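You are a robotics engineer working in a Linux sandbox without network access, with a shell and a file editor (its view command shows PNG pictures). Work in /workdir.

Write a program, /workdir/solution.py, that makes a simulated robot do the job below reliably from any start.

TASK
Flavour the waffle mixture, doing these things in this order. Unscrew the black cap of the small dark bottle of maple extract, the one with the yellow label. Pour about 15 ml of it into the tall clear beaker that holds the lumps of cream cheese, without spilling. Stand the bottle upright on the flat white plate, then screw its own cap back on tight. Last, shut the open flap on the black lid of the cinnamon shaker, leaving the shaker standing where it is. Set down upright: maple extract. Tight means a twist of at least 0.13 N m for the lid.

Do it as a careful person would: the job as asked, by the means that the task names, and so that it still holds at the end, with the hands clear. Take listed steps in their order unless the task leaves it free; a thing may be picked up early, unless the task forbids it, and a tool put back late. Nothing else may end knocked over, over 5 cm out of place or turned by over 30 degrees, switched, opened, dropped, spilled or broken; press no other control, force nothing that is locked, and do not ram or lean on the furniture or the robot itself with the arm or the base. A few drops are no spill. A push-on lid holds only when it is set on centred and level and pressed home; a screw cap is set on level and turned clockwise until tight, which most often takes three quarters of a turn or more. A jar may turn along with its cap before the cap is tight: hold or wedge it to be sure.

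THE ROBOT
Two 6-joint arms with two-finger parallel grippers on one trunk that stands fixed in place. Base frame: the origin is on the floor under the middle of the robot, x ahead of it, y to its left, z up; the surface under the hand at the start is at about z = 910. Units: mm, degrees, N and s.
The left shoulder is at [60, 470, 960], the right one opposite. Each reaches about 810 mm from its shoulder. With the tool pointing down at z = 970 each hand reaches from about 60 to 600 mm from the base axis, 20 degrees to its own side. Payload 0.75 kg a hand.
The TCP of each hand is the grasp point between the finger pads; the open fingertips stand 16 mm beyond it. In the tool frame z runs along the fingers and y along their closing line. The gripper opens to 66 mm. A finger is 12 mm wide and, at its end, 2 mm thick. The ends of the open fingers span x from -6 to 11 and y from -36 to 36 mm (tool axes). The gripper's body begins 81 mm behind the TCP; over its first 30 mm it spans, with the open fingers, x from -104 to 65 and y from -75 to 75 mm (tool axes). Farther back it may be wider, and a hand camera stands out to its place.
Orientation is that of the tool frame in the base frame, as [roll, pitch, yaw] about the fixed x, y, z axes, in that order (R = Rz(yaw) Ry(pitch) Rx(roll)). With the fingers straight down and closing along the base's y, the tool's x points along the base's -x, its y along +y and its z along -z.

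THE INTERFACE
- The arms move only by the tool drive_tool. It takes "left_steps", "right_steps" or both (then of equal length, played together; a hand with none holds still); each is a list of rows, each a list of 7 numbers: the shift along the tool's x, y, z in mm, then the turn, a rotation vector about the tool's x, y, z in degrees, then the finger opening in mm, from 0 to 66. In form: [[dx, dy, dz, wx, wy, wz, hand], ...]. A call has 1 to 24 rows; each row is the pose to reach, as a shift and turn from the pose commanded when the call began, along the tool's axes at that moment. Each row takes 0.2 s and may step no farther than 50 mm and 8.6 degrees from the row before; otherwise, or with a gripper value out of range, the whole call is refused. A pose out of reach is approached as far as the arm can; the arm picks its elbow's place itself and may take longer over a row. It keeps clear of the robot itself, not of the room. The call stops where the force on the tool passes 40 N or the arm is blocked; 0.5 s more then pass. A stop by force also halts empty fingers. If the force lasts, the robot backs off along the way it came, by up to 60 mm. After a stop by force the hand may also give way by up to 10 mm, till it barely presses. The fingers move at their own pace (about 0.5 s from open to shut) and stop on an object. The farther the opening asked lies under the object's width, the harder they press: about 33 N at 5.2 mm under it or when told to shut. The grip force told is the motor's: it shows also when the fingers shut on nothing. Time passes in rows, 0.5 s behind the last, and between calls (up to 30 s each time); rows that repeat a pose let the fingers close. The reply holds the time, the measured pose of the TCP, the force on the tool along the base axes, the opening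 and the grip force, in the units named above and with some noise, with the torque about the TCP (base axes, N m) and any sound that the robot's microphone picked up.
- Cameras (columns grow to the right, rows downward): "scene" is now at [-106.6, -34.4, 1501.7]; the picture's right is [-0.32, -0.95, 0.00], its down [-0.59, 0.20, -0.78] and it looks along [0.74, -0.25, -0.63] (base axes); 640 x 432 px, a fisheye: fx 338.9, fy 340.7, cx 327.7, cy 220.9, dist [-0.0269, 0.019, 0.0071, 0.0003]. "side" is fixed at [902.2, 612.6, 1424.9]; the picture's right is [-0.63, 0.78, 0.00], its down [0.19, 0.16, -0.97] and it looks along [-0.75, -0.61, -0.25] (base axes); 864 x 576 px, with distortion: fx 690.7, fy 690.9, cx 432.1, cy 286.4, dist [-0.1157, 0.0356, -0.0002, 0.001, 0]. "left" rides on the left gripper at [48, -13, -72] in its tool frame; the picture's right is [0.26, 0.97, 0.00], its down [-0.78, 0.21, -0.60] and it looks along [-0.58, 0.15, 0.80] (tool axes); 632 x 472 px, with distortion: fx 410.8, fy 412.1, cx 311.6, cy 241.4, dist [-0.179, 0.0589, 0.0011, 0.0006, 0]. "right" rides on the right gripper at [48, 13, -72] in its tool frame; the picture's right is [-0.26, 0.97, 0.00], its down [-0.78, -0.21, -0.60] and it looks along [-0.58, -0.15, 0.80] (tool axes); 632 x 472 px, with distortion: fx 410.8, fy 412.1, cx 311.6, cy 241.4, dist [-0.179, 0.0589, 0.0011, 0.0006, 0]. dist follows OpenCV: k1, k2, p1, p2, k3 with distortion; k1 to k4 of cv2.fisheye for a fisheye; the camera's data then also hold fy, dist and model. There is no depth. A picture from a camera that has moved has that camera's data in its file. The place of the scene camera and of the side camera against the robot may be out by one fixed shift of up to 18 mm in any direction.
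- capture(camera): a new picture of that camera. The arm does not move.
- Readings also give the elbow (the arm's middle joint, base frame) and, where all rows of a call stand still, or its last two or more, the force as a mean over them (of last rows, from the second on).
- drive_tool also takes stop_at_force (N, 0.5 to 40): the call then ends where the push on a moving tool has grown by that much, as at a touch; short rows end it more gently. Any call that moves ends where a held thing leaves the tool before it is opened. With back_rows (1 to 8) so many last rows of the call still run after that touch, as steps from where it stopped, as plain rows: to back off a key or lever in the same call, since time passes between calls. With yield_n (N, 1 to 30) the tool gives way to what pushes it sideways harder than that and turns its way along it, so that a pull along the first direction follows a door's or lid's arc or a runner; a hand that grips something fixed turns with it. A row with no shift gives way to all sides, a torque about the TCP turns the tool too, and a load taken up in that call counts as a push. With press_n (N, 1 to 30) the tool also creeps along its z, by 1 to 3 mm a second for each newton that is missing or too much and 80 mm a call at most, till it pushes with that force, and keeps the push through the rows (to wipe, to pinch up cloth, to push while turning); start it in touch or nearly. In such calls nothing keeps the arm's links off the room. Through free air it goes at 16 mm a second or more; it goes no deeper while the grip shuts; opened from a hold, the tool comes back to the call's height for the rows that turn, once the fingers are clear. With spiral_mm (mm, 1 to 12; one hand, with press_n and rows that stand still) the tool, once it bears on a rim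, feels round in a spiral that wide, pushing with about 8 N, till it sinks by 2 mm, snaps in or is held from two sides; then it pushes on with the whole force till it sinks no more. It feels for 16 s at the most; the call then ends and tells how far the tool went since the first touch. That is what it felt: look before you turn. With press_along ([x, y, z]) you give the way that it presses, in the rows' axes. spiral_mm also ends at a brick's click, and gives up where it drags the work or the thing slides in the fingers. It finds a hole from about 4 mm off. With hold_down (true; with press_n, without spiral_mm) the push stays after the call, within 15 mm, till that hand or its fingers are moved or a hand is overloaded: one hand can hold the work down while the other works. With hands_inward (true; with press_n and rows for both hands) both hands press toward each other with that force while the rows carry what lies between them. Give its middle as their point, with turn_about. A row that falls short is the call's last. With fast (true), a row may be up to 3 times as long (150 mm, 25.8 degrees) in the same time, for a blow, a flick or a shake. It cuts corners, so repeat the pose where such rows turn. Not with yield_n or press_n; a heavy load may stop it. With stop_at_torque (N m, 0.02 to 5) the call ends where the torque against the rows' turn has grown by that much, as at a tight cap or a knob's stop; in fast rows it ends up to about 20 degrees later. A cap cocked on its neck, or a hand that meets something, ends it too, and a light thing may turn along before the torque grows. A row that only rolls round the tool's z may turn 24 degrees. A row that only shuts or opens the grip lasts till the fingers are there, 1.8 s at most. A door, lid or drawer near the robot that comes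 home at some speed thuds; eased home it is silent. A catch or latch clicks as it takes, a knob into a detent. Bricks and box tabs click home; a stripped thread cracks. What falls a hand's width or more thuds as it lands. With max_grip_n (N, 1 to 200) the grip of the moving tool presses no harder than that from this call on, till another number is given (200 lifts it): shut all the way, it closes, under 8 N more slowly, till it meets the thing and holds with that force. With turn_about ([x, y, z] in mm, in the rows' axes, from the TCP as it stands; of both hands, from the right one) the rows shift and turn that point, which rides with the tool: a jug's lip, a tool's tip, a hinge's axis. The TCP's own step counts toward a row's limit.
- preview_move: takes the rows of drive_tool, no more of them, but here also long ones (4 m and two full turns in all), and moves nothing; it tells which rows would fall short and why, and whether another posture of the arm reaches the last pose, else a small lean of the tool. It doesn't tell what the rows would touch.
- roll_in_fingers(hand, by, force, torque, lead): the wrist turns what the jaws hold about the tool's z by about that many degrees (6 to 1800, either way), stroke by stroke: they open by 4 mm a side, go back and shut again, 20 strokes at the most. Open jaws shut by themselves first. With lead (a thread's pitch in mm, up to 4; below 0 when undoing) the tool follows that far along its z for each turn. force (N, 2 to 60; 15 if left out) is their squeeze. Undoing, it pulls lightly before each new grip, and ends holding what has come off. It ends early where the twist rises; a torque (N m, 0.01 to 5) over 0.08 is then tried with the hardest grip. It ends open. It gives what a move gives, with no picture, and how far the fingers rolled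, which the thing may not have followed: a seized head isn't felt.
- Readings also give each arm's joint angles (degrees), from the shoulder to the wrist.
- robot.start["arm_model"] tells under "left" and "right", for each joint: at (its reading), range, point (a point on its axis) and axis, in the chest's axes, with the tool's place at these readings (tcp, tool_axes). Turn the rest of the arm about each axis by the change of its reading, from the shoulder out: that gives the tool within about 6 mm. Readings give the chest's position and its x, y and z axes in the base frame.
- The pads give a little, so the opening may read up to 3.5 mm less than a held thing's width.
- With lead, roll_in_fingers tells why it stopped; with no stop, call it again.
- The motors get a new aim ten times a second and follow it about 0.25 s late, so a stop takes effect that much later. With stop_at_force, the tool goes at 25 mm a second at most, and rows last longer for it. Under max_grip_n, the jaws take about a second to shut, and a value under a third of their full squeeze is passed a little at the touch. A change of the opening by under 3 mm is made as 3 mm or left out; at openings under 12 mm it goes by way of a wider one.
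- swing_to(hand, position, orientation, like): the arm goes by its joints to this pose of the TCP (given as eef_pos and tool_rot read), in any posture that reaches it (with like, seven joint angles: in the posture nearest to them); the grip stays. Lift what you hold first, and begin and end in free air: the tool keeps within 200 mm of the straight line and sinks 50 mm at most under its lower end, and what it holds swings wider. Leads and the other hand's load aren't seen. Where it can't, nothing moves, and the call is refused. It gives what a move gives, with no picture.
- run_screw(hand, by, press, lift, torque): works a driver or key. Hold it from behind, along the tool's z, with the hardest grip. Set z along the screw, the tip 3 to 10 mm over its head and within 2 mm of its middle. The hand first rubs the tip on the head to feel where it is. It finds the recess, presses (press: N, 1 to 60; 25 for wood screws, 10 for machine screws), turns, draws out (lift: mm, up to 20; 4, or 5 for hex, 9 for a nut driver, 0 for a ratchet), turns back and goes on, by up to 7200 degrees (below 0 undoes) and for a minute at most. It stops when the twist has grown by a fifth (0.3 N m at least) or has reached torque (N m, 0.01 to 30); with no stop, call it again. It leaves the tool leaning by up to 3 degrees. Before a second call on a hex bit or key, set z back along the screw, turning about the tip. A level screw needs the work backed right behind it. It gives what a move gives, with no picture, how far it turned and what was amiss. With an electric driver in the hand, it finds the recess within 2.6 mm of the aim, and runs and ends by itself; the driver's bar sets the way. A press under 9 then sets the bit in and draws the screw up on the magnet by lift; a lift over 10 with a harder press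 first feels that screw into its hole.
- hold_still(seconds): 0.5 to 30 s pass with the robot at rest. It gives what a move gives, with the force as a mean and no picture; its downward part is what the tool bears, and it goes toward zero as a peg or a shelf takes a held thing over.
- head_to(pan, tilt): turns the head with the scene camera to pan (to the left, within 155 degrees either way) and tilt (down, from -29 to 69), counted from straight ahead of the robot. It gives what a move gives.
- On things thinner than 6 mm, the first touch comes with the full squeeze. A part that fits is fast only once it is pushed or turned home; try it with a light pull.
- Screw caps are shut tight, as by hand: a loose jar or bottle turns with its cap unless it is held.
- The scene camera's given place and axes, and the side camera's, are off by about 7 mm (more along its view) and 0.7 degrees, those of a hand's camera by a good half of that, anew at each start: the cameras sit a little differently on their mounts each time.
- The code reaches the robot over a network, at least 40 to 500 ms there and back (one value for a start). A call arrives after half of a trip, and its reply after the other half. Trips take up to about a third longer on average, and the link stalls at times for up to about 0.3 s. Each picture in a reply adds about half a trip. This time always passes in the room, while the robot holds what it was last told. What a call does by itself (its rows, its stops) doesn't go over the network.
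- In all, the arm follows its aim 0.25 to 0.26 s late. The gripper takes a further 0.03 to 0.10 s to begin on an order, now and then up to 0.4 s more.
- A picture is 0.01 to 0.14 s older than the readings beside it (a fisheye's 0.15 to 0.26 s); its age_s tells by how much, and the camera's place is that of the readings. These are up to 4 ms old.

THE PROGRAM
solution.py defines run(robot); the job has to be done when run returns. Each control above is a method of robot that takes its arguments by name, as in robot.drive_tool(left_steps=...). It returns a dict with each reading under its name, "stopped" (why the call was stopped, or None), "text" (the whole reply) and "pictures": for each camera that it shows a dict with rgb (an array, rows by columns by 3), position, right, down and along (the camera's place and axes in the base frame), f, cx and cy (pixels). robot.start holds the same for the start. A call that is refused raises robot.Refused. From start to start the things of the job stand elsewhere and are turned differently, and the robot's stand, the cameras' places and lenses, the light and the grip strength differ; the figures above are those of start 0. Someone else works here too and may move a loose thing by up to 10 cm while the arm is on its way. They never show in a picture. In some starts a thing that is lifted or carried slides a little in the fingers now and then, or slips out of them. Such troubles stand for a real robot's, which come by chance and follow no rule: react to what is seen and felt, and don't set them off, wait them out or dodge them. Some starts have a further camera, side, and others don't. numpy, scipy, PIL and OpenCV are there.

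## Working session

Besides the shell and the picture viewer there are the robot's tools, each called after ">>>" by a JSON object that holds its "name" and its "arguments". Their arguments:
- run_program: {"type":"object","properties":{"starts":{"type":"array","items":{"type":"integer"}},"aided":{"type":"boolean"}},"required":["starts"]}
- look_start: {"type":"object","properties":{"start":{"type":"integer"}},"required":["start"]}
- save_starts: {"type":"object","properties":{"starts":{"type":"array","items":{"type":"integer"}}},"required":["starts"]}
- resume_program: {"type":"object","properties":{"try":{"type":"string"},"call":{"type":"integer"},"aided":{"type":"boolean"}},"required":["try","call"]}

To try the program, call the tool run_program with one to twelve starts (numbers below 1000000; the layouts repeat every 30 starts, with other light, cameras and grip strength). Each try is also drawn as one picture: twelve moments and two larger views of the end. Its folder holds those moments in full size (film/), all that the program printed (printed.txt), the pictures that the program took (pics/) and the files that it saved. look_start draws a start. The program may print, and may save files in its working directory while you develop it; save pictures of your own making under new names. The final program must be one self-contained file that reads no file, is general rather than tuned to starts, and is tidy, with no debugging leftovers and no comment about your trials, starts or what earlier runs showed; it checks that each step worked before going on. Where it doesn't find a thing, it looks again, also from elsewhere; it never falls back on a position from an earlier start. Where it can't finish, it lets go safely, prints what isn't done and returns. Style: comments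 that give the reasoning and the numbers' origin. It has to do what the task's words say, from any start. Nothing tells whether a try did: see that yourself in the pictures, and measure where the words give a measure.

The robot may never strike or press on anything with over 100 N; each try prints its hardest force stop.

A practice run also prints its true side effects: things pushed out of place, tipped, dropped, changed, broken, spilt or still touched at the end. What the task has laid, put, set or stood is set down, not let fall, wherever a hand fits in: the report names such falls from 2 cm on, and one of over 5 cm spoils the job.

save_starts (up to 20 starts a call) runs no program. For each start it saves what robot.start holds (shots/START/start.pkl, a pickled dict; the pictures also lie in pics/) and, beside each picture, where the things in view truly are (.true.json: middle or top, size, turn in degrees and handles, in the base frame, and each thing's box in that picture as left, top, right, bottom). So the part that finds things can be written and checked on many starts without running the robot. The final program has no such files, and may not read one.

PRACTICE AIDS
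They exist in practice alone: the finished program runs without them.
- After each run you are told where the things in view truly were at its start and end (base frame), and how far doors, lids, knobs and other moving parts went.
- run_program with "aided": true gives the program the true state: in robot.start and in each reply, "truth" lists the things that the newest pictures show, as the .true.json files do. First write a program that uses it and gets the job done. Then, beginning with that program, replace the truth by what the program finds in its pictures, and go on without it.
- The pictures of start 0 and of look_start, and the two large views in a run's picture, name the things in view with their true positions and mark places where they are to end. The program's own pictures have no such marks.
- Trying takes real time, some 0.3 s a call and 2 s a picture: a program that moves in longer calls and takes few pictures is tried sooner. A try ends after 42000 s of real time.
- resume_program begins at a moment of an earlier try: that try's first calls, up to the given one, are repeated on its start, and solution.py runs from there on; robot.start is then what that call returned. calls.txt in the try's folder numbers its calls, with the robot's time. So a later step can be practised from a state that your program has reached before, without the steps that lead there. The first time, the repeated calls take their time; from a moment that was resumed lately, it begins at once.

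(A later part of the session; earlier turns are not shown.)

```bash
cd /workdir; cat src/a_head.py src/b_vision.py
```

```text
"""Flavour the waffle mixture with maple extract.

The right hand lifts the bottle and brings it to the left one, which holds it while the cap is
unscrewed and then pours, watched by the right hand's camera. The right hand takes the open
bottle back, stands it on the plate and screws the cap on. The left hand shuts the shaker's flap.

Units are mm, degrees and newtons; places are in the robot's base frame.
"""
import contextlib
import itertools
import math
import warnings

import cv2
import numpy as np
from scipy.spatial.transform import Rotation

warnings.filterwarnings("ignore", "Gimbal lock")  # a level hand has many angles, all equally good

UP = np.array([0.0, 0.0, 1.0])
COUNTER = 910.0  # height of the work top, as given


class Trouble(Exception):
    """A step has failed in a way that trying again has not mended."""


class Lost(Trouble):
    """A thing has left the fingers, or is not where the hand went for it."""


# ---------------------------------------------------------------------------------- geometry

def norm(v):
    return float(np.linalg.norm(v))


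def unit(v):
    v = np.asarray(v, float)
    return v / (np.linalg.norm(v, axis=-1, keepdims=True) + 1e-12)


def flat(v):
    return np.array([v[0], v[1], 0.0])


def at_height(p, z):
    return np.array([p[0], p[1], z], float)


def heading(azimuth):
    return np.array([math.cos(math.radians(azimuth)), math.sin(math.radians(azimuth)), 0.0])


def bearing(v):
    return math.degrees(math.atan2(v[1], v[0]))


def matrix(rotation_vector):
    return Rotation.from_rotvec(rotation_vector, degrees=True).as_matrix()


def vector(rotation_matrix):
    return Rotation.from_matrix(rotation_matrix).as_rotvec(degrees=True)


def between(a, b):
    """The shortest rotation that takes direction a to direction b."""
    return Rotation.align_vectors([b], [a])[0].as_matrix()


def aim(azimuth, pitch, roll=0.0):
    """Tool axes with the fingers toward azimuth, pitch under the horizon; at roll 0 they close
    level and the camera is underneath."""
    z = heading(azimuth) * math.cos(math.radians(pitch)) - UP * math.sin(math.radians(pitch))
    y = heading(azimuth + 90)
    return np.column_stack([np.cross(y, z), y, z]) @ matrix(UP * roll)


# ------------------------------------------------------------------------------------ vision
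# Every thing of the job is a body of revolution. It is found by laying its outline over the
# picture and asking each piece of the outline for the kind of edge that belongs there.

DARK, YELLOW, TAN, GREY, GLASSY, WHITE = range(6)  # what lies on the inner side of an edge


class Shape:
    """profile: (radius, height, edge kind of the stretch that begins there), from the foot up.
    rings: (radius, height, kind, side, arc), level circles whose inner side is above (-1), below
    (1) or toward the axis (0), seen within arc degrees of their nearest point.
    filling: rates what lies inside the outline, from 0 to 1."""

    def __init__(self, profile, rings=(), step=2.5, filling=None):
        self.profile = np.array([p[:2] for p in profile], float).reshape(-1, 2)
        self.kinds = [p[2] for p in profile]
        self.rings, self.step, self.filling = rings, step, filling
        self.middle = max([p[1] for p in list(profile) + list(rings)]) / 2
        self.known = {}

    def outline(self, out, up):
        """Points, outward directions and kinds of the edges seen from (out, 0, up)."""
        key = (round(math.degrees(math.atan2(up - self.middle, out))),
               round(20 * math.log(math.hypot(out, up - self.middle))))
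            self.known[key] = self.trace(np.array([max(out, 1.0), 0.0, up]))

    def trace(self, eye):
        parts = []

        def add(radius, height, angle, tangent, outward, kind):
            """tangent and outward are given as (radial, around, up)."""
            radius, height, angle = np.broadcast_arrays(radius, height, angle)
            c, s = np.cos(angle), np.sin(angle)
            turned = [np.column_stack([v[0] * c - v[1] * s, v[0] * s + v[1] * c, v[2] + 0 * c])
                      for v in (tangent, outward)]
            parts.append((np.column_stack([radius * c, radius * s, height]), *turned,
                          np.full(len(c), kind)))

        def around(radius):
            return np.linspace(-np.pi, np.pi, 2 * int(np.pi * radius / self.step), endpoint=False)

        runs = np.diff(self.profile, axis=0)
        normals = unit(runs[:, ::-1] * [1, -1])
        for i, (run, normal) in enumerate(zip(runs, normals)):
            radius, height = self.profile[i]
            if self.kinds[i] is None:
                continue
            # A cone's limb lies where its normal is square to the line of sight.
            grazing = normal[0] * radius + normal[1] * (height - eye[2])
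            if abs(grazing) < abs(normal[0] * eye[0]):
                count = max(1, int(norm(run) / self.step))
                along = (np.arange(count) + 0.5) / count
                for side in (-1, 1):
                    add(radius + along * run[0], height + along * run[1],
                        side * math.acos(grazing / (normal[0] * eye[0])),
                        (run[0], 0, run[1]), (normal[0], 0, normal[1]), self.kinds[i])
            # A convex corner shows where only one of its two faces looks at the eye.
            if i and runs[i - 1, 0] * run[1] > runs[i - 1, 1] * run[0]:
                angle = around(radius)
                before, after = (n[0] * (eye[0] * np.cos(angle) - radius) + n[1] * (eye[2] - height)
                                 for n in (normals[i - 1], normal))
                mean = normals[i - 1] + normal
                add(radius, height, angle[before * after < 0], (0, 1, 0), (mean[0], 0, mean[1]),
                    self.kinds[i])
        limbs = sum(len(part[0]) for part in parts)
        for radius, height, kind, side, arc in self.rings:
            angle = around(radius)
            add(radius, height, angle[np.abs(angle) <= math.radians(arc)], (0, 1, 0),
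                (1 - abs(side), 0, side), kind)

        points, tangents, outward, kinds = map(np.concatenate, zip(*parts))
        sight = unit(eye - points)
        across = unit(np.cross(tangents, sight))
        across *= np.sign((across * outward).sum(1))[:, None]
        painted = np.arange(len(points)) >= limbs
        seen = np.ones(len(points), bool)
        if len(self.profile):  # drop edges that have the body itself before or behind them
            ray = points[:, None] + sight[:, None] * np.arange(-90, 90, 1.5)[:, None]
            heights = self.profile[:, 1] + 1e-6 * np.arange(len(self.profile))
            wall = np.interp(ray[..., 2], heights, self.profile[:, 0], left=0, right=0)
            inside = np.hypot(ray[..., 0], ray[..., 1]) < wall - 0.4
            seen = ~inside[:, 61:].any(1) & (painted | ~inside.any(1))
        return points[seen], across[seen], kinds[seen]


def ring(radius, height, angles):
    return np.array([heading(a) * radius + UP * height for a in angles])


def middle_of(values):
    """The median along the last axis, with unseen values counted as low."""
    return np.median(np.nan_to_num(values, nan=-9), -1)


def ramp(value, bad, good):
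    return np.clip((value - bad) / (good - bad), 0.1, 1)


def holds_cheese(view, place):
    """Pale, slightly warm lumps fill the lowest 40 mm of the beaker, over its cold grey foot.
    The wooden board is far warmer than either."""
    lumps = place(np.vstack([ring(12, 28, range(0, 360, 60)), ring(18, 22, (-50, 0, 50))]))
    foot = place(ring(41, 4, range(-60, 61, 20)))
    warmth = np.nan_to_num(view.at(view.warmth, lumps))
    warmer = middle_of(warmth) + middle_of(-view.at(view.warmth, foot))
    beside = np.nan_to_num(view.at(view.warmth, place(ring(60, 0, range(-105, 106, 15)))))
    return (ramp(warmer, -0.03, 0.03) * ramp(np.sort(warmth)[..., -3], 0.2, 0.14)
            * ramp((beside < 0.08).mean(-1), 0.4, 0.9)
            * ramp(middle_of(view.at(view.light, lumps)), 0.25, 0.45))


def stands_free(view, place):
    """From afar, a pot among the cords has much the beaker's edges, but no bare counter round it."""
    beside = view.at(view.light, place(ring(60, 0, range(-105, 106, 15))))
    return holds_cheese(view, place) * ramp(middle_of(beside), 0.8, 1.0)


def is_plate(view, place):
    """The plate is pale all over, and its near rim casts a shadow, which a paper does not."""
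    face = place(np.vstack([ring(35, 8, range(0, 360, 45)), ring(70, 15, range(0, 360, 20))]))
    pale = (view.at(view.light, face) > 0.7) & (view.at(view.warmth, face) < 0.08)
    rim, under = (view.at(view.light, place(ring(radius, 19, range(-50, 51, 10)))) for radius in (76, 91))
    return ramp(pale.mean(-1), 0, 0.7) * ramp(middle_of(1 - under / (rim + 0.01)), 0, 0.12)


# Sizes are measured from pictures of the things themselves.
BOTTLE_RADIUS, BOTTLE_HEIGHT, CAPPED_HEIGHT, CAP_HEIGHT = 20.0, 91.0, 94.0, 18.0
GLASS = [(0, 0, DARK), (17.6, 0, DARK), (20.1, 2.5, DARK), (20.1, 6.3, YELLOW), (20.1, 55.2, DARK),
         (18.7, 61.6, DARK), (15.1, 65.6, DARK), (11.9, 69.5, DARK), (8.5, 74, DARK)]
LABEL = [(20.1, 6.3, YELLOW, -1, 65), (20.1, 55.2, YELLOW, 1, 65)]
CAPPED = Shape(GLASS + [(8.5, 76.3, DARK), (11.3, 76.3, DARK), (11.3, 93, DARK), (10.3, 94, DARK),
                        (0, 94, None)], LABEL)
UNCAPPED = Shape(GLASS + [(8.5, 91, DARK), (0, 91, None)], LABEL + [(20.1, 55.2, DARK, -1, 80)], 1.5)
LABELLED = Shape([(20.1, 6.3, YELLOW), (20.1, 55.2, None)], LABEL)  # shows among black fingers too
CAP = Shape([(0, 0, DARK), (11.3, 0, DARK), (11.3, 16.8, DARK), (10.3, 17.8, DARK), (0, 17.8, None)],
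            step=1.5)
CAP_TOP = Shape([], [(10.8, CAP_HEIGHT, DARK, 0, 180)], 1.5)  # darker than the cap's wall and the fingers
BEAKER_RADIUS, BEAKER_HEIGHT = 58.0, 190.0  # with the spout
BEAKER, DISTANT_BEAKER = (Shape([(36.4, 26, GLASSY), (44, 118, None)], [(51.2, 1, GREY, 0, 110)], 4, filling)
                          for filling in (holds_cheese, stands_free))
PLATE_FLOOR = 7.0
PLATE = Shape([], [(83.5, 19, WHITE, 0, 180)], 6, is_plate)
PLATE_RIM = Shape([], PLATE.rings, 4)
SHAKER_RADIUS, SHAKER_HEIGHT, FLAP_LENGTH = 31.0, 131.0, 33.0
SHAKER = Shape([(0, 0, TAN), (30.5, 2, TAN), (30.5, 98, None), (31, 106, DARK), (31, 130, DARK),
                (0, 130, None)], [(31, 106, DARK, -1, 65)], step=4)
LID = Shape([(0, -24, DARK), (31, -24, DARK), (31, 0, DARK), (0, 0, None)])  # from its top down
# A finger's outline, as seen from its hand's camera: the far edge, the tip and the outer near
# edge. Each is two ends in tool axes, with y counted outward from the pad, and its outer side.
FINGER = [((-1.5, 0.2, 14), (-14.9, 3.8, -24), (-1, 0, 0)), ((1, 0, 16), (7, 0, 16), (0, 0, 1)),
          ((9.5, 3.1, 14), (16.2, 17.2, -19), (0, 1, 0))]


class Found:
    def __init__(self, foot, axis, score):
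        self.foot, self.axis, self.score = foot, axis, score

    def point(self, height):
        return self.foot + self.axis * height


class View:
    """One picture with its camera, and a map for each kind of edge."""

    def __init__(self, picture):
        self.camera = picture
        self.eye = np.array(picture["position"], float)
        self.axes = np.array([picture[k] for k in ("right", "down", "along")], float)
        self.focal = float(picture["f"])
        # Colours count relative to the brightest third of the picture, which is the pale
        # counter or wall: that takes out the exposure and the colour cast.
        rgb = cv2.GaussianBlur(np.asarray(picture["rgb"], np.float32), (0, 0), 0.7)
        sparse = rgb[::4, ::4].reshape(-1, 3)
        pale = sparse[sparse.min(1) >= np.percentile(sparse.min(1), 70)]
        self.rgb = rgb / np.maximum(np.median(pale, axis=0), 20)
        r, g, b = cv2.split(self.rgb)
        self.light, self.warmth = self.rgb.mean(2), (r - b) / (r + b + 0.3)
        # Faint edges are sought among pale things alone, or any cord would outshine them.
        faint = np.where(self.light > 0.3, np.log(self.light + 0.05), np.nan).astype(np.float32)
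        # Each map is scaled so that a plain edge of its kind is a step of about 1.
        self.maps = {DARK: -2.5 * np.sqrt(np.minimum(self.rgb.max(2), 1) + 0.03),
                     YELLOW: 12 * np.maximum((g - b) / (g + b + 0.15)
                                             - 1.2 * np.maximum(r - g, 0) / (r + g + 0.15), 0),
                     TAN: 7 * self.warmth, GREY: -8 * faint, GLASSY: -12 * faint, WHITE: 10 * faint}

    def project(self, points):
        x, y, z = np.moveaxis((points - self.eye) @ self.axes.T, -1, 0)
        k = self.camera["dist"]
        if self.camera["model"] == "fisheye":
            radius = np.hypot(x, y) + 1e-9
            angle = np.arctan2(radius, z)
            s = angle * angle
            scale = angle * (1 + s * (k[0] + s * (k[1] + s * (k[2] + s * k[3])))) / radius
            u, v = x * scale, y * scale
        else:
            x, y = x / np.maximum(z, 1e-3), y / np.maximum(z, 1e-3)
            s = np.minimum(x * x + y * y, 2.5)
            scale = 1 + s * (k[0] + s * (k[1] + s * k[4]))
            u = x * scale + 2 * k[2] * x * y + k[3] * (s + 2 * x * x)
            v = y * scale + k[2] * (s + 2 * y * y) + 2 * k[3] * x * y
        return np.stack([self.focal * u + self.camera["cx"],
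                         self.camera["fy"] * v + self.camera["cy"]], -1)

    def finger_offset(self, tcp, axes, gap):
        """How far, in tool axes, the hand's own fingers seem to be from their place; and a score."""
        points, across = [], []
        for side, line in itertools.product((-1, 1), FINGER):
            start, end, outward = np.array(line) * [1, side, 1] @ axes.T
            points.append(tcp + side * gap / 2 * axes[:, 1] + np.linspace(start, end, 16))
            normal = unit(np.cross(end - start, self.eye - points[-1]))
            across.append(normal * np.sign(normal @ outward)[:, None])
        points = np.concatenate(points)
        across = self.lay(points, np.concatenate(across))[1]
        offset = np.zeros(3)
        for step, count, cap in ((1.5, 10, 1), (0.4, 5, 1), (0.12, 5, 9)):
            grid = offset + step * np.array(list(itertools.product(range(-count, count + 1), repeat=3)))
            strength = np.nan_to_num(self.edges(self.project(points + (grid @ axes.T)[:, None]), across[None],
                                                np.full(len(points), DARK), 3 * step + 1))
            best = np.argmax(np.clip(strength, -0.5, cap).mean(1))
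            offset = grid[best]
        return offset, float((strength[best] > 0.3).mean())

    def hide_fingers(self, tcp, axes, gap):
        """Blank the hand's own fingers: two wedges that widen from the tips backward."""
        height, width = self.rgb.shape[:2]
        c = self.camera
        pixels = np.stack(np.meshgrid(np.arange(1.5, width, 4), np.arange(1.5, height, 4)), -1)
        lens = np.array([[c["f"], 0, c["cx"]], [0, c["fy"], c["cy"]], [0, 0, 1]], float)
        plane = cv2.undistortPoints(pixels.reshape(-1, 1, 2), lens, np.array(c["dist"], float))[:, 0]
        rays = unit(np.column_stack([plane, np.ones(len(plane))])) @ self.axes @ axes
        x, y, z = ((self.eye - tcp) @ axes + rays[:, None] * np.arange(20, 125, 2)[:, None]).T
        back, out = 17 - z, np.abs(y) - gap / 2
        hit = ((back > 0) & (out > 0.1 * back - 1) & (out < 3 + 0.43 * back)
               & (x > -1 - 0.35 * back) & (x < 9 + 0.21 * back)).any(0)
        hit = cv2.dilate(hit.reshape(pixels.shape[:2]).astype(np.uint8), np.ones((3, 3)))
        hidden = cv2.resize(hit, (width, height), interpolation=cv2.INTER_NEAREST) > 0
        for image in (self.light, self.warmth, self.maps[DARK]):
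            image[hidden] = np.nan

    @staticmethod
    def sample(image, pixels):
        """Values at an array of pixel places; NaN where nothing is seen."""
        places = np.clip(pixels, -9, 9999).astype(np.float32).reshape(-1, pixels.shape[-2], 2)
        values = cv2.remap(image, places, None, cv2.INTER_LINEAR, borderValue=(math.nan,) * 4)
        return values.reshape(pixels.shape[:-1] + image.shape[2:])

    def at(self, image, points):
        return self.sample(image, self.project(points))

    def edges(self, pixels, across, kinds, width):
        """How well an edge of each point's kind lies at pixels[..., point, :]."""
        strength = np.zeros(pixels.shape[:-1], np.float32)
        for kind in np.unique(kinds):
            here = pixels[..., kinds == kind, :]
            step = across[..., kinds == kind, :] * width
            strength[..., kinds == kind] = (self.sample(self.maps[kind], here - step)
                                            - self.sample(self.maps[kind], here + step))
        return strength

    def lay(self, points, outward):
        pixels = self.project(points)
        return pixels, unit(self.project(points + 0.1 * outward) - pixels)

    def rate(self, shape, place, strength, kinds):
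        """One score in 0..1: every kind of edge has to be there, and enough of it in sight."""
        score = 1.0
        for kind in np.unique(kinds):
            part = np.clip(strength[..., kinds == kind], -0.5, 1)
            seen = np.maximum(np.isfinite(part).sum(-1), 0.5 * part.shape[-1])
            score = score * np.maximum(np.nansum(part, -1) / seen, 0.01)
        return score ** (1 / len(np.unique(kinds))) * (shape.filling(self, place) if shape.filling else 1)

    def frame(self, foot, axis):
        """Axes at a thing's foot: toward the eye, sideways, along its axis."""
        toward = unit(self.eye - foot - ((self.eye - foot) @ axis) * axis)
        return np.array([toward, np.cross(axis, toward), axis])

    def search(self, shape, centre, axis, reach, rise, allowed, count):
        """The best few places within reach of centre across the axis, and rise along it."""
        frame = self.frame(centre, axis)
        out, _, up = frame @ (self.eye - centre)
        pixel = math.hypot(out, up - shape.middle) / self.focal  # mm that one pixel spans
        step = max(2 * pixel, reach / 85, 1.5)
        feet, scores = [], []
        for distance in np.arange(max(out - reach, step), out + reach, step):
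            angle = np.arange(-np.pi, np.pi, step / distance)
            toward = np.outer(np.cos(angle), frame[0]) + np.outer(np.sin(angle), frame[1])
            level = self.eye - up * axis - distance * toward
            keep = (np.linalg.norm(level - centre, axis=1) <= reach) & allowed(level)
            if not keep.any():
                continue
            toward, level = toward[keep], level[keep]
            frames = np.stack([toward, np.cross(axis, toward), axis + 0 * toward], 1)
            for lift in np.linspace(-rise, rise, 2 * int(rise / max(step, 4)) + 1) if rise > step else [0]:
                points, outward, kinds = shape.outline(distance, up - lift)
                feet.append(level + lift * axis)

                def place(local):
                    return local @ frames + feet[-1][:, None]

                pixels, across = self.lay(place(points[::2]), outward[::2] @ frames)
                strength = self.edges(pixels, across, kinds[::2], max(1.6, 0.8 * step / pixel))
                scores.append(self.rate(shape, place, strength, kinds[::2]))
        if not feet:
            return []
        feet, scores, best = np.concatenate(feet), np.concatenate(scores), []
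        for _ in range(count):
            best.append(feet[np.argmax(scores)])
            scores[np.linalg.norm(feet - best[-1], axis=1) < 3 * step + 2] = 0
        return best

    def fit(self, shape, foot, axis, lean, rise):
        """Move the outline onto the nearest edges. lean (degrees) and rise (mm) tell how far the
        axis and the height may plausibly be off."""
        foot0, axis0 = foot, axis
        pixel = norm(self.eye - foot - axis * shape.middle) / self.focal
        widest, width = min(10.0, 2 + 3 / pixel), 1.4 + 0.3 / pixel
        for span in (*np.geomspace(widest, 2.5, 5), 2.5, 0):
            frame = self.frame(foot, axis)
            local, outward, kinds = shape.outline(*(frame @ (self.eye - foot))[::2])
            points = foot + local @ frame
            pixels, across = self.lay(points, outward @ frame)
            if not span:
                strength = self.edges(pixels, across, kinds, width)
                return Found(foot, axis, float(self.rate(shape, lambda p: foot + p @ frame, strength, kinds)))
            offsets = np.arange(-span, span + 0.01, 0.25)
            strength = np.nan_to_num(self.edges(pixels + offsets[:, None, None] * across, across[None],
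                                                kinds, 0.8 * width))
            peak = np.argmax(strength * np.exp(-0.5 * (offsets[:, None] / span) ** 2), 0)
            weight = np.clip(strength[peak, np.arange(len(peak))], 0, 1)
            # Five small motions: three shifts and two leans about the middle.
            arm = local - [0, 0, shape.middle]
            motions = [*frame, *(np.outer(arm[:, 2], frame[i]) - np.outer(arm[:, i], axis) for i in (0, 1))]
            slopes = np.array([((self.project(points + 0.001 * m) - pixels) * across).sum(1) / 0.001
                               for m in motions]).T
            stiffness = (2 / np.array([40, 40, rise, math.radians(lean), math.radians(lean)])) ** 2
            home = np.r_[frame @ (foot0 - foot), frame[:2] @ (axis0 - axis)]
            change = np.zeros(5)
            for scale in np.geomspace(span, 0.7, 6):
                w = weight / (1 + ((offsets[peak] - slopes @ change) / scale) ** 2)
                change = np.linalg.solve(slopes.T @ (slopes * w[:, None]) + np.diag(stiffness),
                                         slopes.T @ (w * offsets[peak]) + stiffness * home)
            middle = foot + axis * shape.middle + change[:3] @ frame
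            axis = unit(axis + change[3:] @ frame[:2])
            foot = middle - axis * shape.middle

    def find(self, shape, centre, reach, axis=UP, lean=3.0, rise=12.0, allowed=lambda feet: True):
        starts = self.search(shape, np.asarray(centre, float), axis, reach, rise, allowed, 4)
        fits = [self.fit(shape, foot, axis, lean, rise or 1.0) for foot in starts]
        return max(fits, key=lambda f: f.score, default=Found(centre, axis, 0.0))

    def find_lying(self, shape, centre, reach):
        """A thing on its side, pointing any way, with its middle level with centre and within reach."""
        pixel = norm(self.eye - centre) / self.focal
        step = max(2 * pixel, 2.0)
        grid = np.array([(x, y, 0) for x, y in itertools.product(np.arange(-reach, reach, step), repeat=2)])
        fits = []
        for axis in map(heading, range(0, 360, 15)):
            foot = centre - shape.middle * axis
            frame = self.frame(foot, axis)
            points, outward, kinds = (part[::3] for part in shape.outline(*(frame @ (self.eye - foot))[::2]))
            pixels, across = self.lay(foot + grid[:, None] + points @ frame, outward @ frame)
            scores = self.rate(shape, None, self.edges(pixels, across, kinds, 0.8 * step / pixel), kinds)
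            fits.append(self.fit(shape, foot + grid[np.argmax(scores)], axis, lean=4, rise=20))
        return max(fits, key=lambda f: f.score)
```

```bash
cd /workdir; cat src/c_arm.py
```

```text
# -------------------------------------------------------------------------------------- arms

JOINTS = [0, 1, 3, 4, 5, 6]  # of the seven readings, the third is a joint that these arms lack
OPEN = 66.0
# Spheres (x, y, z, radius) in tool axes round the given gripper body, its camera and the wrist.
HAND = [(0, -52, -101, 25), (0, 52, -101, 25), (0, 0, -105, 30), (-42, 0, -108, 30),
        (-76, 0, -108, 32), (50, 0, -92, 30), (0, 0, -145, 45), (0, 0, -195, 45)]


class Link:
    """The robot, with its newest readings kept at hand."""

    def __init__(self, robot):
        self.robot, self.last, self.heard = robot, robot.start, set()

    def call(self, name, **arguments):
        reply = getattr(self.robot, name)(**arguments)
        if "clock" in reply:
            self.last = reply
        for line in reply["text"].splitlines():
            if line.startswith("heard"):
                self.heard.update(sound for sound in ("click", "thud") if sound in line)
        return reply

    def look(self, camera):
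        return View(self.call("capture", camera=camera)["pictures"][camera])


class Arm:
    """One arm. It is commanded in its joints, through rows that follow the joints' path, so that
    the wrist's roll and the elbow never take a surprising way round."""

    def __init__(self, link, side):
        self.link, self.side = link, side
        model = link.robot.start["arm_model"][side]
        chest = np.array(link.last["chest position"], float)
        chest_axes = np.array(link.last["chest axes"], float)
        self.zero = np.array(model["at"], float)[JOINTS]
        self.limits = np.array(model["range"], float)[JOINTS]
        self.pivots = chest + np.array(model["point"], float)[JOINTS] @ chest_axes
        self.hinges = unit(np.array(model["axis"], float)[JOINTS] @ chest_axes)
        self.tool = (chest + np.array(model["tcp"], float) @ chest_axes,
                     Rotation.from_matrix((np.array(model["tool_axes"], float) @ chest_axes).T).as_matrix())
        self.shoulder = self.pivots[1]
        self.askew = np.zeros(6)  # how far each joint truly stands beyond its reading
        self.order = self.joints  # the joint angles last commanded
        # By how much the order has to lead each joint as its angle falls (row 0) or grows
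        # (row 1). Only the shoulder, lifting the arm, sticks by much; the rest is learnt.
        self.lead = np.array([[-0.2, -1.5, -0.3, 0, -0.2, 0], [0.2, 0, 0, 0, 0, 0]])
        self.opening = OPEN  # as last commanded
        camera = View(link.robot.start["pictures"][side])
        self.eye, self.eye_axes = (camera.eye - self.tcp) @ self.axes, camera.axes @ self.axes
        self.eye_trust = 0.5
        self.load = []  # spheres like HAND, round what the fingers hold

    def read(self, name):
        return self.link.last[f"{self.side}_{name}"]

    @property
    def joints(self):
        """The joint readings, sharpened by the tool's reading, which is the steadier."""
        axes = Rotation.from_euler("xyz", self.read("tool_rot"), degrees=True).as_matrix()
        rough = np.array(self.read("joint angles"))[JOINTS]
        return self.solve(np.array(self.read("eef_pos")), axes, rough, 4, 10)[0] + self.askew

    @property
    def tcp(self):
        return self.forward(self.joints)[0]

    @property
    def axes(self):
        return self.forward(self.joints)[1]

    @property
    def gap(self):
        return self.read("finger_gap")

    def azimuth(self, point):
        return bearing(point - self.shoulder)

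    def look(self):
        """The camera is up to 10 mm off its given place. The open fingers, which it has in view,
        tell by how much, as soon as they stand out against something pale."""
        view, tcp, axes = self.link.look(self.side), self.tcp, self.axes
        view.eye, view.axes = tcp + axes @ self.eye, self.eye_axes @ axes.T
        if self.gap > OPEN - 2 and self.eye_trust < 0.93:
            offset, score = view.finger_offset(tcp, axes, self.gap)
            if score > self.eye_trust:
                self.eye, self.eye_trust = self.eye - offset, score
                view.eye = tcp + axes @ self.eye
        view.hide_fingers(tcp, axes, self.gap)
        return view

    def in_hand(self, thing):
        return Found((thing.foot - self.tcp) @ self.axes, thing.axis @ self.axes, thing.score)

    def in_room(self, thing):
        return Found(self.tcp + self.axes @ thing.foot, self.axes @ thing.axis, thing.score)

    def plumb(self, standing):
        """What stands on the counter is upright, so its seeming lean is the wrist's unread one.
        Takes that into account from now on, and gives the thing's place anew."""
        seen, hinges = self.in_hand(standing), self.forward(self.joints)[3]
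        change = np.zeros(6)
        change[3:5] = np.linalg.lstsq(hinges[3:5, :2].T, vector(between(standing.axis, UP))[:2], rcond=0.3)[0]
        self.askew, self.order = self.askew + change, self.order + change
        return self.in_room(seen)

    def forward(self, joints):
        """The tool's place and axes, and each joint's pivot and hinge, for one posture or many."""
        steps = matrix((self.hinges * (joints - self.zero)[..., None]).reshape(-1, 3))
        steps = np.moveaxis(steps.reshape(joints.shape + (3, 3)), -3, 0)
        turn, shift, pivots, hinges = np.eye(3), 0.0, [], []
        for pivot, hinge, step in zip(self.pivots, self.hinges, steps):
            shift = shift + turn @ pivot
            turn = turn @ step
            pivots.append(shift + 0 * turn[..., 0])
            hinges.append(turn @ hinge)
            shift = shift - turn @ pivot
        return turn @ self.tool[0] + shift, turn @ self.tool[1], np.stack(pivots, -2), np.stack(hinges, -2)

    def solve(self, tcp, axes, joints, rounds=40, damping=4, lever=200, free=1):
        """Damped least squares from the given joints, of which only the free ones move.
        A radian of the tool's turn counts as lever mm; 200 is the hand's length."""
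        for _ in range(rounds):
            place, turn, pivots, hinges = self.forward(joints)
            error = np.r_[tcp - place, lever * np.radians(vector(axes @ turn.T))]
            if norm(error) < 0.02:
                break
            slopes = np.vstack([np.cross(hinges, place - pivots).T, lever * hinges.T]) * free
            step = np.degrees(slopes.T @ np.linalg.solve(slopes @ slopes.T + damping ** 2 * np.eye(6), error))
            joints = joints + step / max(1, np.abs(step).max() / 20)
        return joints, norm(error)

    def posture(self, tcp, axes, near=None):
        """Elbow-up joint angles for a pose, with the wrist nearest to near's; None if out of reach."""
        near = self.order if near is None else near
        wrist = tcp - 200 * axes[:, 2]
        turn = self.zero[0] + self.hinges[0, 2] * self.azimuth(wrist)
        joints, error = self.solve(tcp, axes, np.array([turn, 0, 95, 0, near[4], near[5]]))
        if abs(joints[5]) > 174:
            joints[5] -= math.copysign(360, joints[5])
        # The elbow is straight at 11 degrees; near that the arm cannot correct its sag.
        usable = (np.all((joints > self.limits[:, 0] + 1) & (joints < self.limits[:, 1] - 1))
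                  and joints[2] > 24 and abs(joints[3]) < 80)
        return joints if error < 0.5 and usable else None

    def reaches(self, tcp, axes):
        return self.posture(tcp, axes) is not None

    def needed(self, tcp, axes, near=None):
        joints = self.posture(tcp, axes, near)
        if joints is None:
            raise Trouble(f"the {self.side} hand cannot reach {np.round(tcp).tolist()}")
        return joints

    def clearance(self, joints, obstacles):
        """Least distance of forearm, hand and load from upright cylinders (x, y, radius, top)."""
        tcp, axes, pivots, _ = self.forward(np.atleast_2d(joints))
        fingers = [(2, side * (self.gap / 2 + 0.8 * radius - 4), z, radius) for side in (-1, 1)
                   for z, radius in ((8, 10), (-14, 14), (-40, 18), (-66, 22))]
        local = np.array(fingers + HAND + self.load, float)
        forearm = [pivots[:, [4]] + share * (pivots[:, [2]] - pivots[:, [4]]) for share in (0.2, 0.4, 0.6)]
        centres = np.concatenate([tcp[:, None] + local[:, :3] @ axes.transpose(0, 2, 1), *forearm], 1)
        obstacles = np.array(obstacles, float)
        aside = np.linalg.norm(centres[..., None, :2] - obstacles[:, :2], axis=-1) - obstacles[:, 2]
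        above = centres[..., None, 2] - obstacles[:, 3]
        distance = np.where((aside > 0) & (above > 0), np.hypot(aside, above), np.maximum(aside, above))
        return (distance.min(-1) - np.r_[local[:, 3], 45, 45, 45]).min(-1)

    def drive(self, *waypoints, speed=150.0, turn=40.0, rest=0, **options):
        """Command a path through joint waypoints; speed in mm/s, turn in degrees/s."""
        path = [self.order]
        for goal in waypoints:
            places, turns = self.forward(np.linspace(path[-1], goal, 9))[:2]
            seconds = 8 * max(np.linalg.norm(np.diff(places, axis=0), axis=1).max() / speed,
                              np.linalg.norm(vector(turns[:-1].transpose(0, 2, 1) @ turns[1:]), axis=1).max() / turn)
            path += list(np.linspace(path[-1], goal, max(1, math.ceil(seconds / 0.2)) + 1)[1:])
        path = np.array(path[1:] + [path[-1]] * rest)
        for first in range(0, len(path), 24):
            tcp, axes = self.forward(self.order - self.askew)[:2]
            places, turns = self.forward(path[first:first + 24] - self.askew)[:2]
            rows = np.column_stack([(places - tcp) @ axes, vector(axes.T @ turns), np.full(len(places), self.opening)])
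            reply = self.link.call("drive_tool", **{f"{self.side}_steps": rows.tolist()}, **options)
            self.order = path[first:first + 24][-1]
            if self.fell_short(reply):
                return False
        return True

    def fell_short(self, reply):
        if not reply["stopped"] and "out of reach" not in reply["text"]:
            return False
        self.order = self.joints
        if "left the tool" in reply["text"]:
            raise Lost(f"the {self.side} hand has lost what it held")
        return True

    def move(self, *waypoints, stops=3, **how):
        """Drive through free air, with the order leading each joint by what its friction needs.
        With the arm stretched, that friction alone can read as 40 N; then the move is taken up again."""
        now = self.joints
        change = waypoints[-1] - (now, *waypoints)[-2]
        way, moving = ((change > 0).astype(int), np.arange(6)), np.abs(change) > 0.02
        lead = np.where(moving, self.lead[way], self.order - now)
        if self.drive(*(joints + lead for joints in waypoints), **how):
            self.lead[way] += moving * np.clip(self.order - self.joints - self.lead[way], -0.6, 0.6)
        elif stops and self.order[2] < 65:
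            detours = [norm(self.order - a) + norm(self.order - b) - norm(a - b)
                       for a, b in zip((now, *waypoints), waypoints)]
            self.move(*waypoints[np.argmin(detours):], stops=stops - 1, speed=40)
        else:
            raise Trouble(f"the {self.side} arm was stopped on its way")

    def swing(self, joints, splits=2):
        """For moves that straighten the wrist on the way, where rows would stall. A swing for
        which the robot finds no way is made in halves."""
        tcp, axes = self.forward(joints - self.askew)[:2]
        try:
            reply = self.link.call("swing_to", hand=self.side, position=tcp.tolist(),
                                   orientation=Rotation.from_matrix(axes).as_euler("xyz", degrees=True).tolist(),
                                   like=np.insert(joints - self.askew, 2, 0).tolist())
        except self.link.robot.Refused:
            if not splits:
                raise
            self.swing((self.joints + joints) / 2, splits - 1)
            return self.swing(joints, splits - 1)
        self.order = np.array(joints)
        if self.fell_short(reply):
            raise Trouble(f"the {self.side} arm was stopped on its way")

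    def go(self, tcp, axes, within=4.0, **how):
        """Along a straight line to a pose nearby, and on to within so many mm of it."""
        start, joints, goal = self.tcp, self.joints, self.needed(tcp, axes)
        shares = np.linspace(0, 1, 2 + int(norm(tcp - start) / 60))[1:]
        on_way = joints + shares[:, None] * (goal - joints)
        self.move(*(self.solve(start + share * (tcp - start), self.forward(guess)[1], guess)[0]
                    for share, guess in zip(shares, on_way)), **how)
        self.trim(tcp, axes, within)

    def trim(self, tcp, axes, within):
        """The shoulder sticks too much for small steps, so these are left to the other joints and
        the last millimetres to the wrist, at the cost of a slight lean."""
        for _ in range(5):
            miss = tcp - self.tcp
            if norm(miss[:2]) < within and abs(miss[2]) < max(within, 2):
                break
            if norm(miss) > 5:
                self.move(self.solve(tcp, axes, self.joints)[0])
            else:
                arm = norm(miss[:2]) > 2.5 or abs(miss[2]) > max(within, 2)
                self.move(self.solve(tcp, axes, self.joints, 3, lever=40, free=[arm, 0, arm, 1, 1, 1])[0])

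    def travel(self, goal, obstacles, speed=150.0):
        """To a posture, 35 mm clear of everything where the two ends leave that much: the places
        of things and the hand's own are each good to about 15 mm."""
        start = self.joints

        def judge(vias):
            points = np.array([start, *vias, goal])
            path = np.concatenate([np.linspace(a, b, 16) for a, b in zip(points, points[1:])])
            clear = self.clearance(path, obstacles)
            strides = np.linalg.norm(np.diff(self.forward(path)[0], axis=0), axis=1)
            lawful = np.all((vias > self.limits[:, 0] + 1) & (vias < self.limits[:, 1] - 1) & (vias[:, [2]] > 24))
            return strides @ (1 + np.maximum(35 - clear[1:], 0) ** 2 / 20) if lawful else np.inf, clear

        vias = np.linspace(start, goal, 4)[1:3]
        cost, clear = judge(vias)
        enough = min(35, clear[0], clear[-1])
        direct = clear.min() > enough - 1
        random = np.random.default_rng(0)
        for spread in [] if direct else np.geomspace(25, 2, 300):
            # The wrist undoes what shoulder and elbow add to the pitch, so a load stays upright.
            a, b, c = random.normal(0, spread, (3, 2)) * (random.random(2) < 0.7)
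            other = vias + np.column_stack([a, b, c, 0 * a, -b - c, 0 * a])
            if (verdict := judge(other))[0] < cost:
                vias, (cost, clear) = other, verdict
        if clear.min() < min(15, enough - 5):
            raise Trouble(f"the {self.side} hand finds no clear way")
        route = [goal] if direct else [*vias, goal]
        if all(start[4] * joints[4] > 0 for joints in route):
            self.move(*route, speed=speed)
        else:
            for joints in route:
                self.swing(joints)

    def shift(self, offset, roll=0.0, **how):
        """Change the order as it stands, with no regard to friction: for moves in contact."""
        tcp, axes = self.forward(self.order)[:2]
        return self.drive(self.solve(tcp + offset, axes, self.order)[0] + self.rolled(roll), **how)

    def rolled(self, angle):
        """The change of the joints that rolls the tool about its z."""
        return np.r_[np.zeros(5), angle * np.sign(self.hinges[5] @ self.tool[1][:, 2])]

    def roll_to(self, joint_angle):
        self.drive(np.r_[self.order[:5], joint_angle], turn=110)

    def shoulder_step(self):
        """The change of the shoulder alone that lowers the hand by 1 mm. It moves on a slight arc,
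        but without the sideways scatter of the other joints' friction."""
        return np.array([0, math.degrees(1 / norm(flat(self.tcp - self.shoulder))), 0, 0, 0, 0])

    def on_arc(self, joints, height):
        """The pose, so much higher, from which the shoulder alone brings the hand to a posture."""
        return self.forward(joints - height * self.shoulder_step())[:2]

    def descend(self, tcp, axes, within, **how):
        """Like go, but true in height too, where trimming up and down overshoots by 4 mm."""
        self.go(*self.on_arc(self.needed(tcp, axes), 5), within, **how)
        self.sink_to(tcp[2] - 0.5)

    def sink_to(self, height):
        for _ in range(8):
            if self.tcp[2] < height + 1.5:
                break
            self.drive(self.order + min(self.tcp[2] - height, 6) * self.shoulder_step())

    def lower(self, most, by_shoulder=False):
        """Go on downward till something bears the hand, which then stays put and falls behind its
        order. 5 mm behind are about 6 N, and more than a free joint's scatter. Where the load slides
        up between the fingers instead, the force tells; sinking freely it reads about 7 N."""
        tcp, axes = self.forward(self.order)[:2]
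        step = self.shoulder_step() if by_shoulder else self.solve(tcp - UP, axes, self.order)[0] - self.order
        height, ordered, sunk = self.tcp[2], 0, [0]
        for count in range(int(most / 3) + 12):
            stuck = sunk[-1] < 1 and count < 5  # up to 15 mm of order go into breaking the shoulder free
            self.drive(self.order + 3 * step)
            sunk.append(height - self.tcp[2])
            ordered = sunk[-1] if stuck else ordered + 3
            if (ordered - sunk[-1] > 5 and sunk[-1] - sunk[-3] < 1.5) or self.read("force")[2] > 20:
                self.drive(self.order - np.clip(ordered - sunk[-1] - 2, 1, 6) * step)
                return True
            if sunk[-1] > most:
                break
        return False

    def push(self, more, roll=0.0):
        """Push straight down by so many newtons more. Ordering a lower place would also push
        sideways, so each joint is wound up by its own share; they take up to 6 N m to the degree."""
        tcp, _, pivots, hinges = self.forward(self.joints)
        levers = np.cross(hinges, tcp - pivots) @ -UP / 1000
        return self.drive(self.order + more * levers / 6 + self.rolled(roll))

    def bear_down(self, force, roll=0.0):
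        """One step toward a steady push with this force."""
        return self.push(np.clip(force - self.read("force")[2], -12, 9), roll)

    def set_fingers(self, opening):
        self.opening = opening
        self.drive(self.order, rest=2)
        if opening:
            self.load = []

    def holds(self, width):
        """The pads give, and the fingers bend round what lies deep between them."""
        return 0.78 * width < self.gap < width + 2

    def check_hold(self, width):
        if not self.holds(width):
            raise Lost(f"the {self.side} hand has lost what it held")
```

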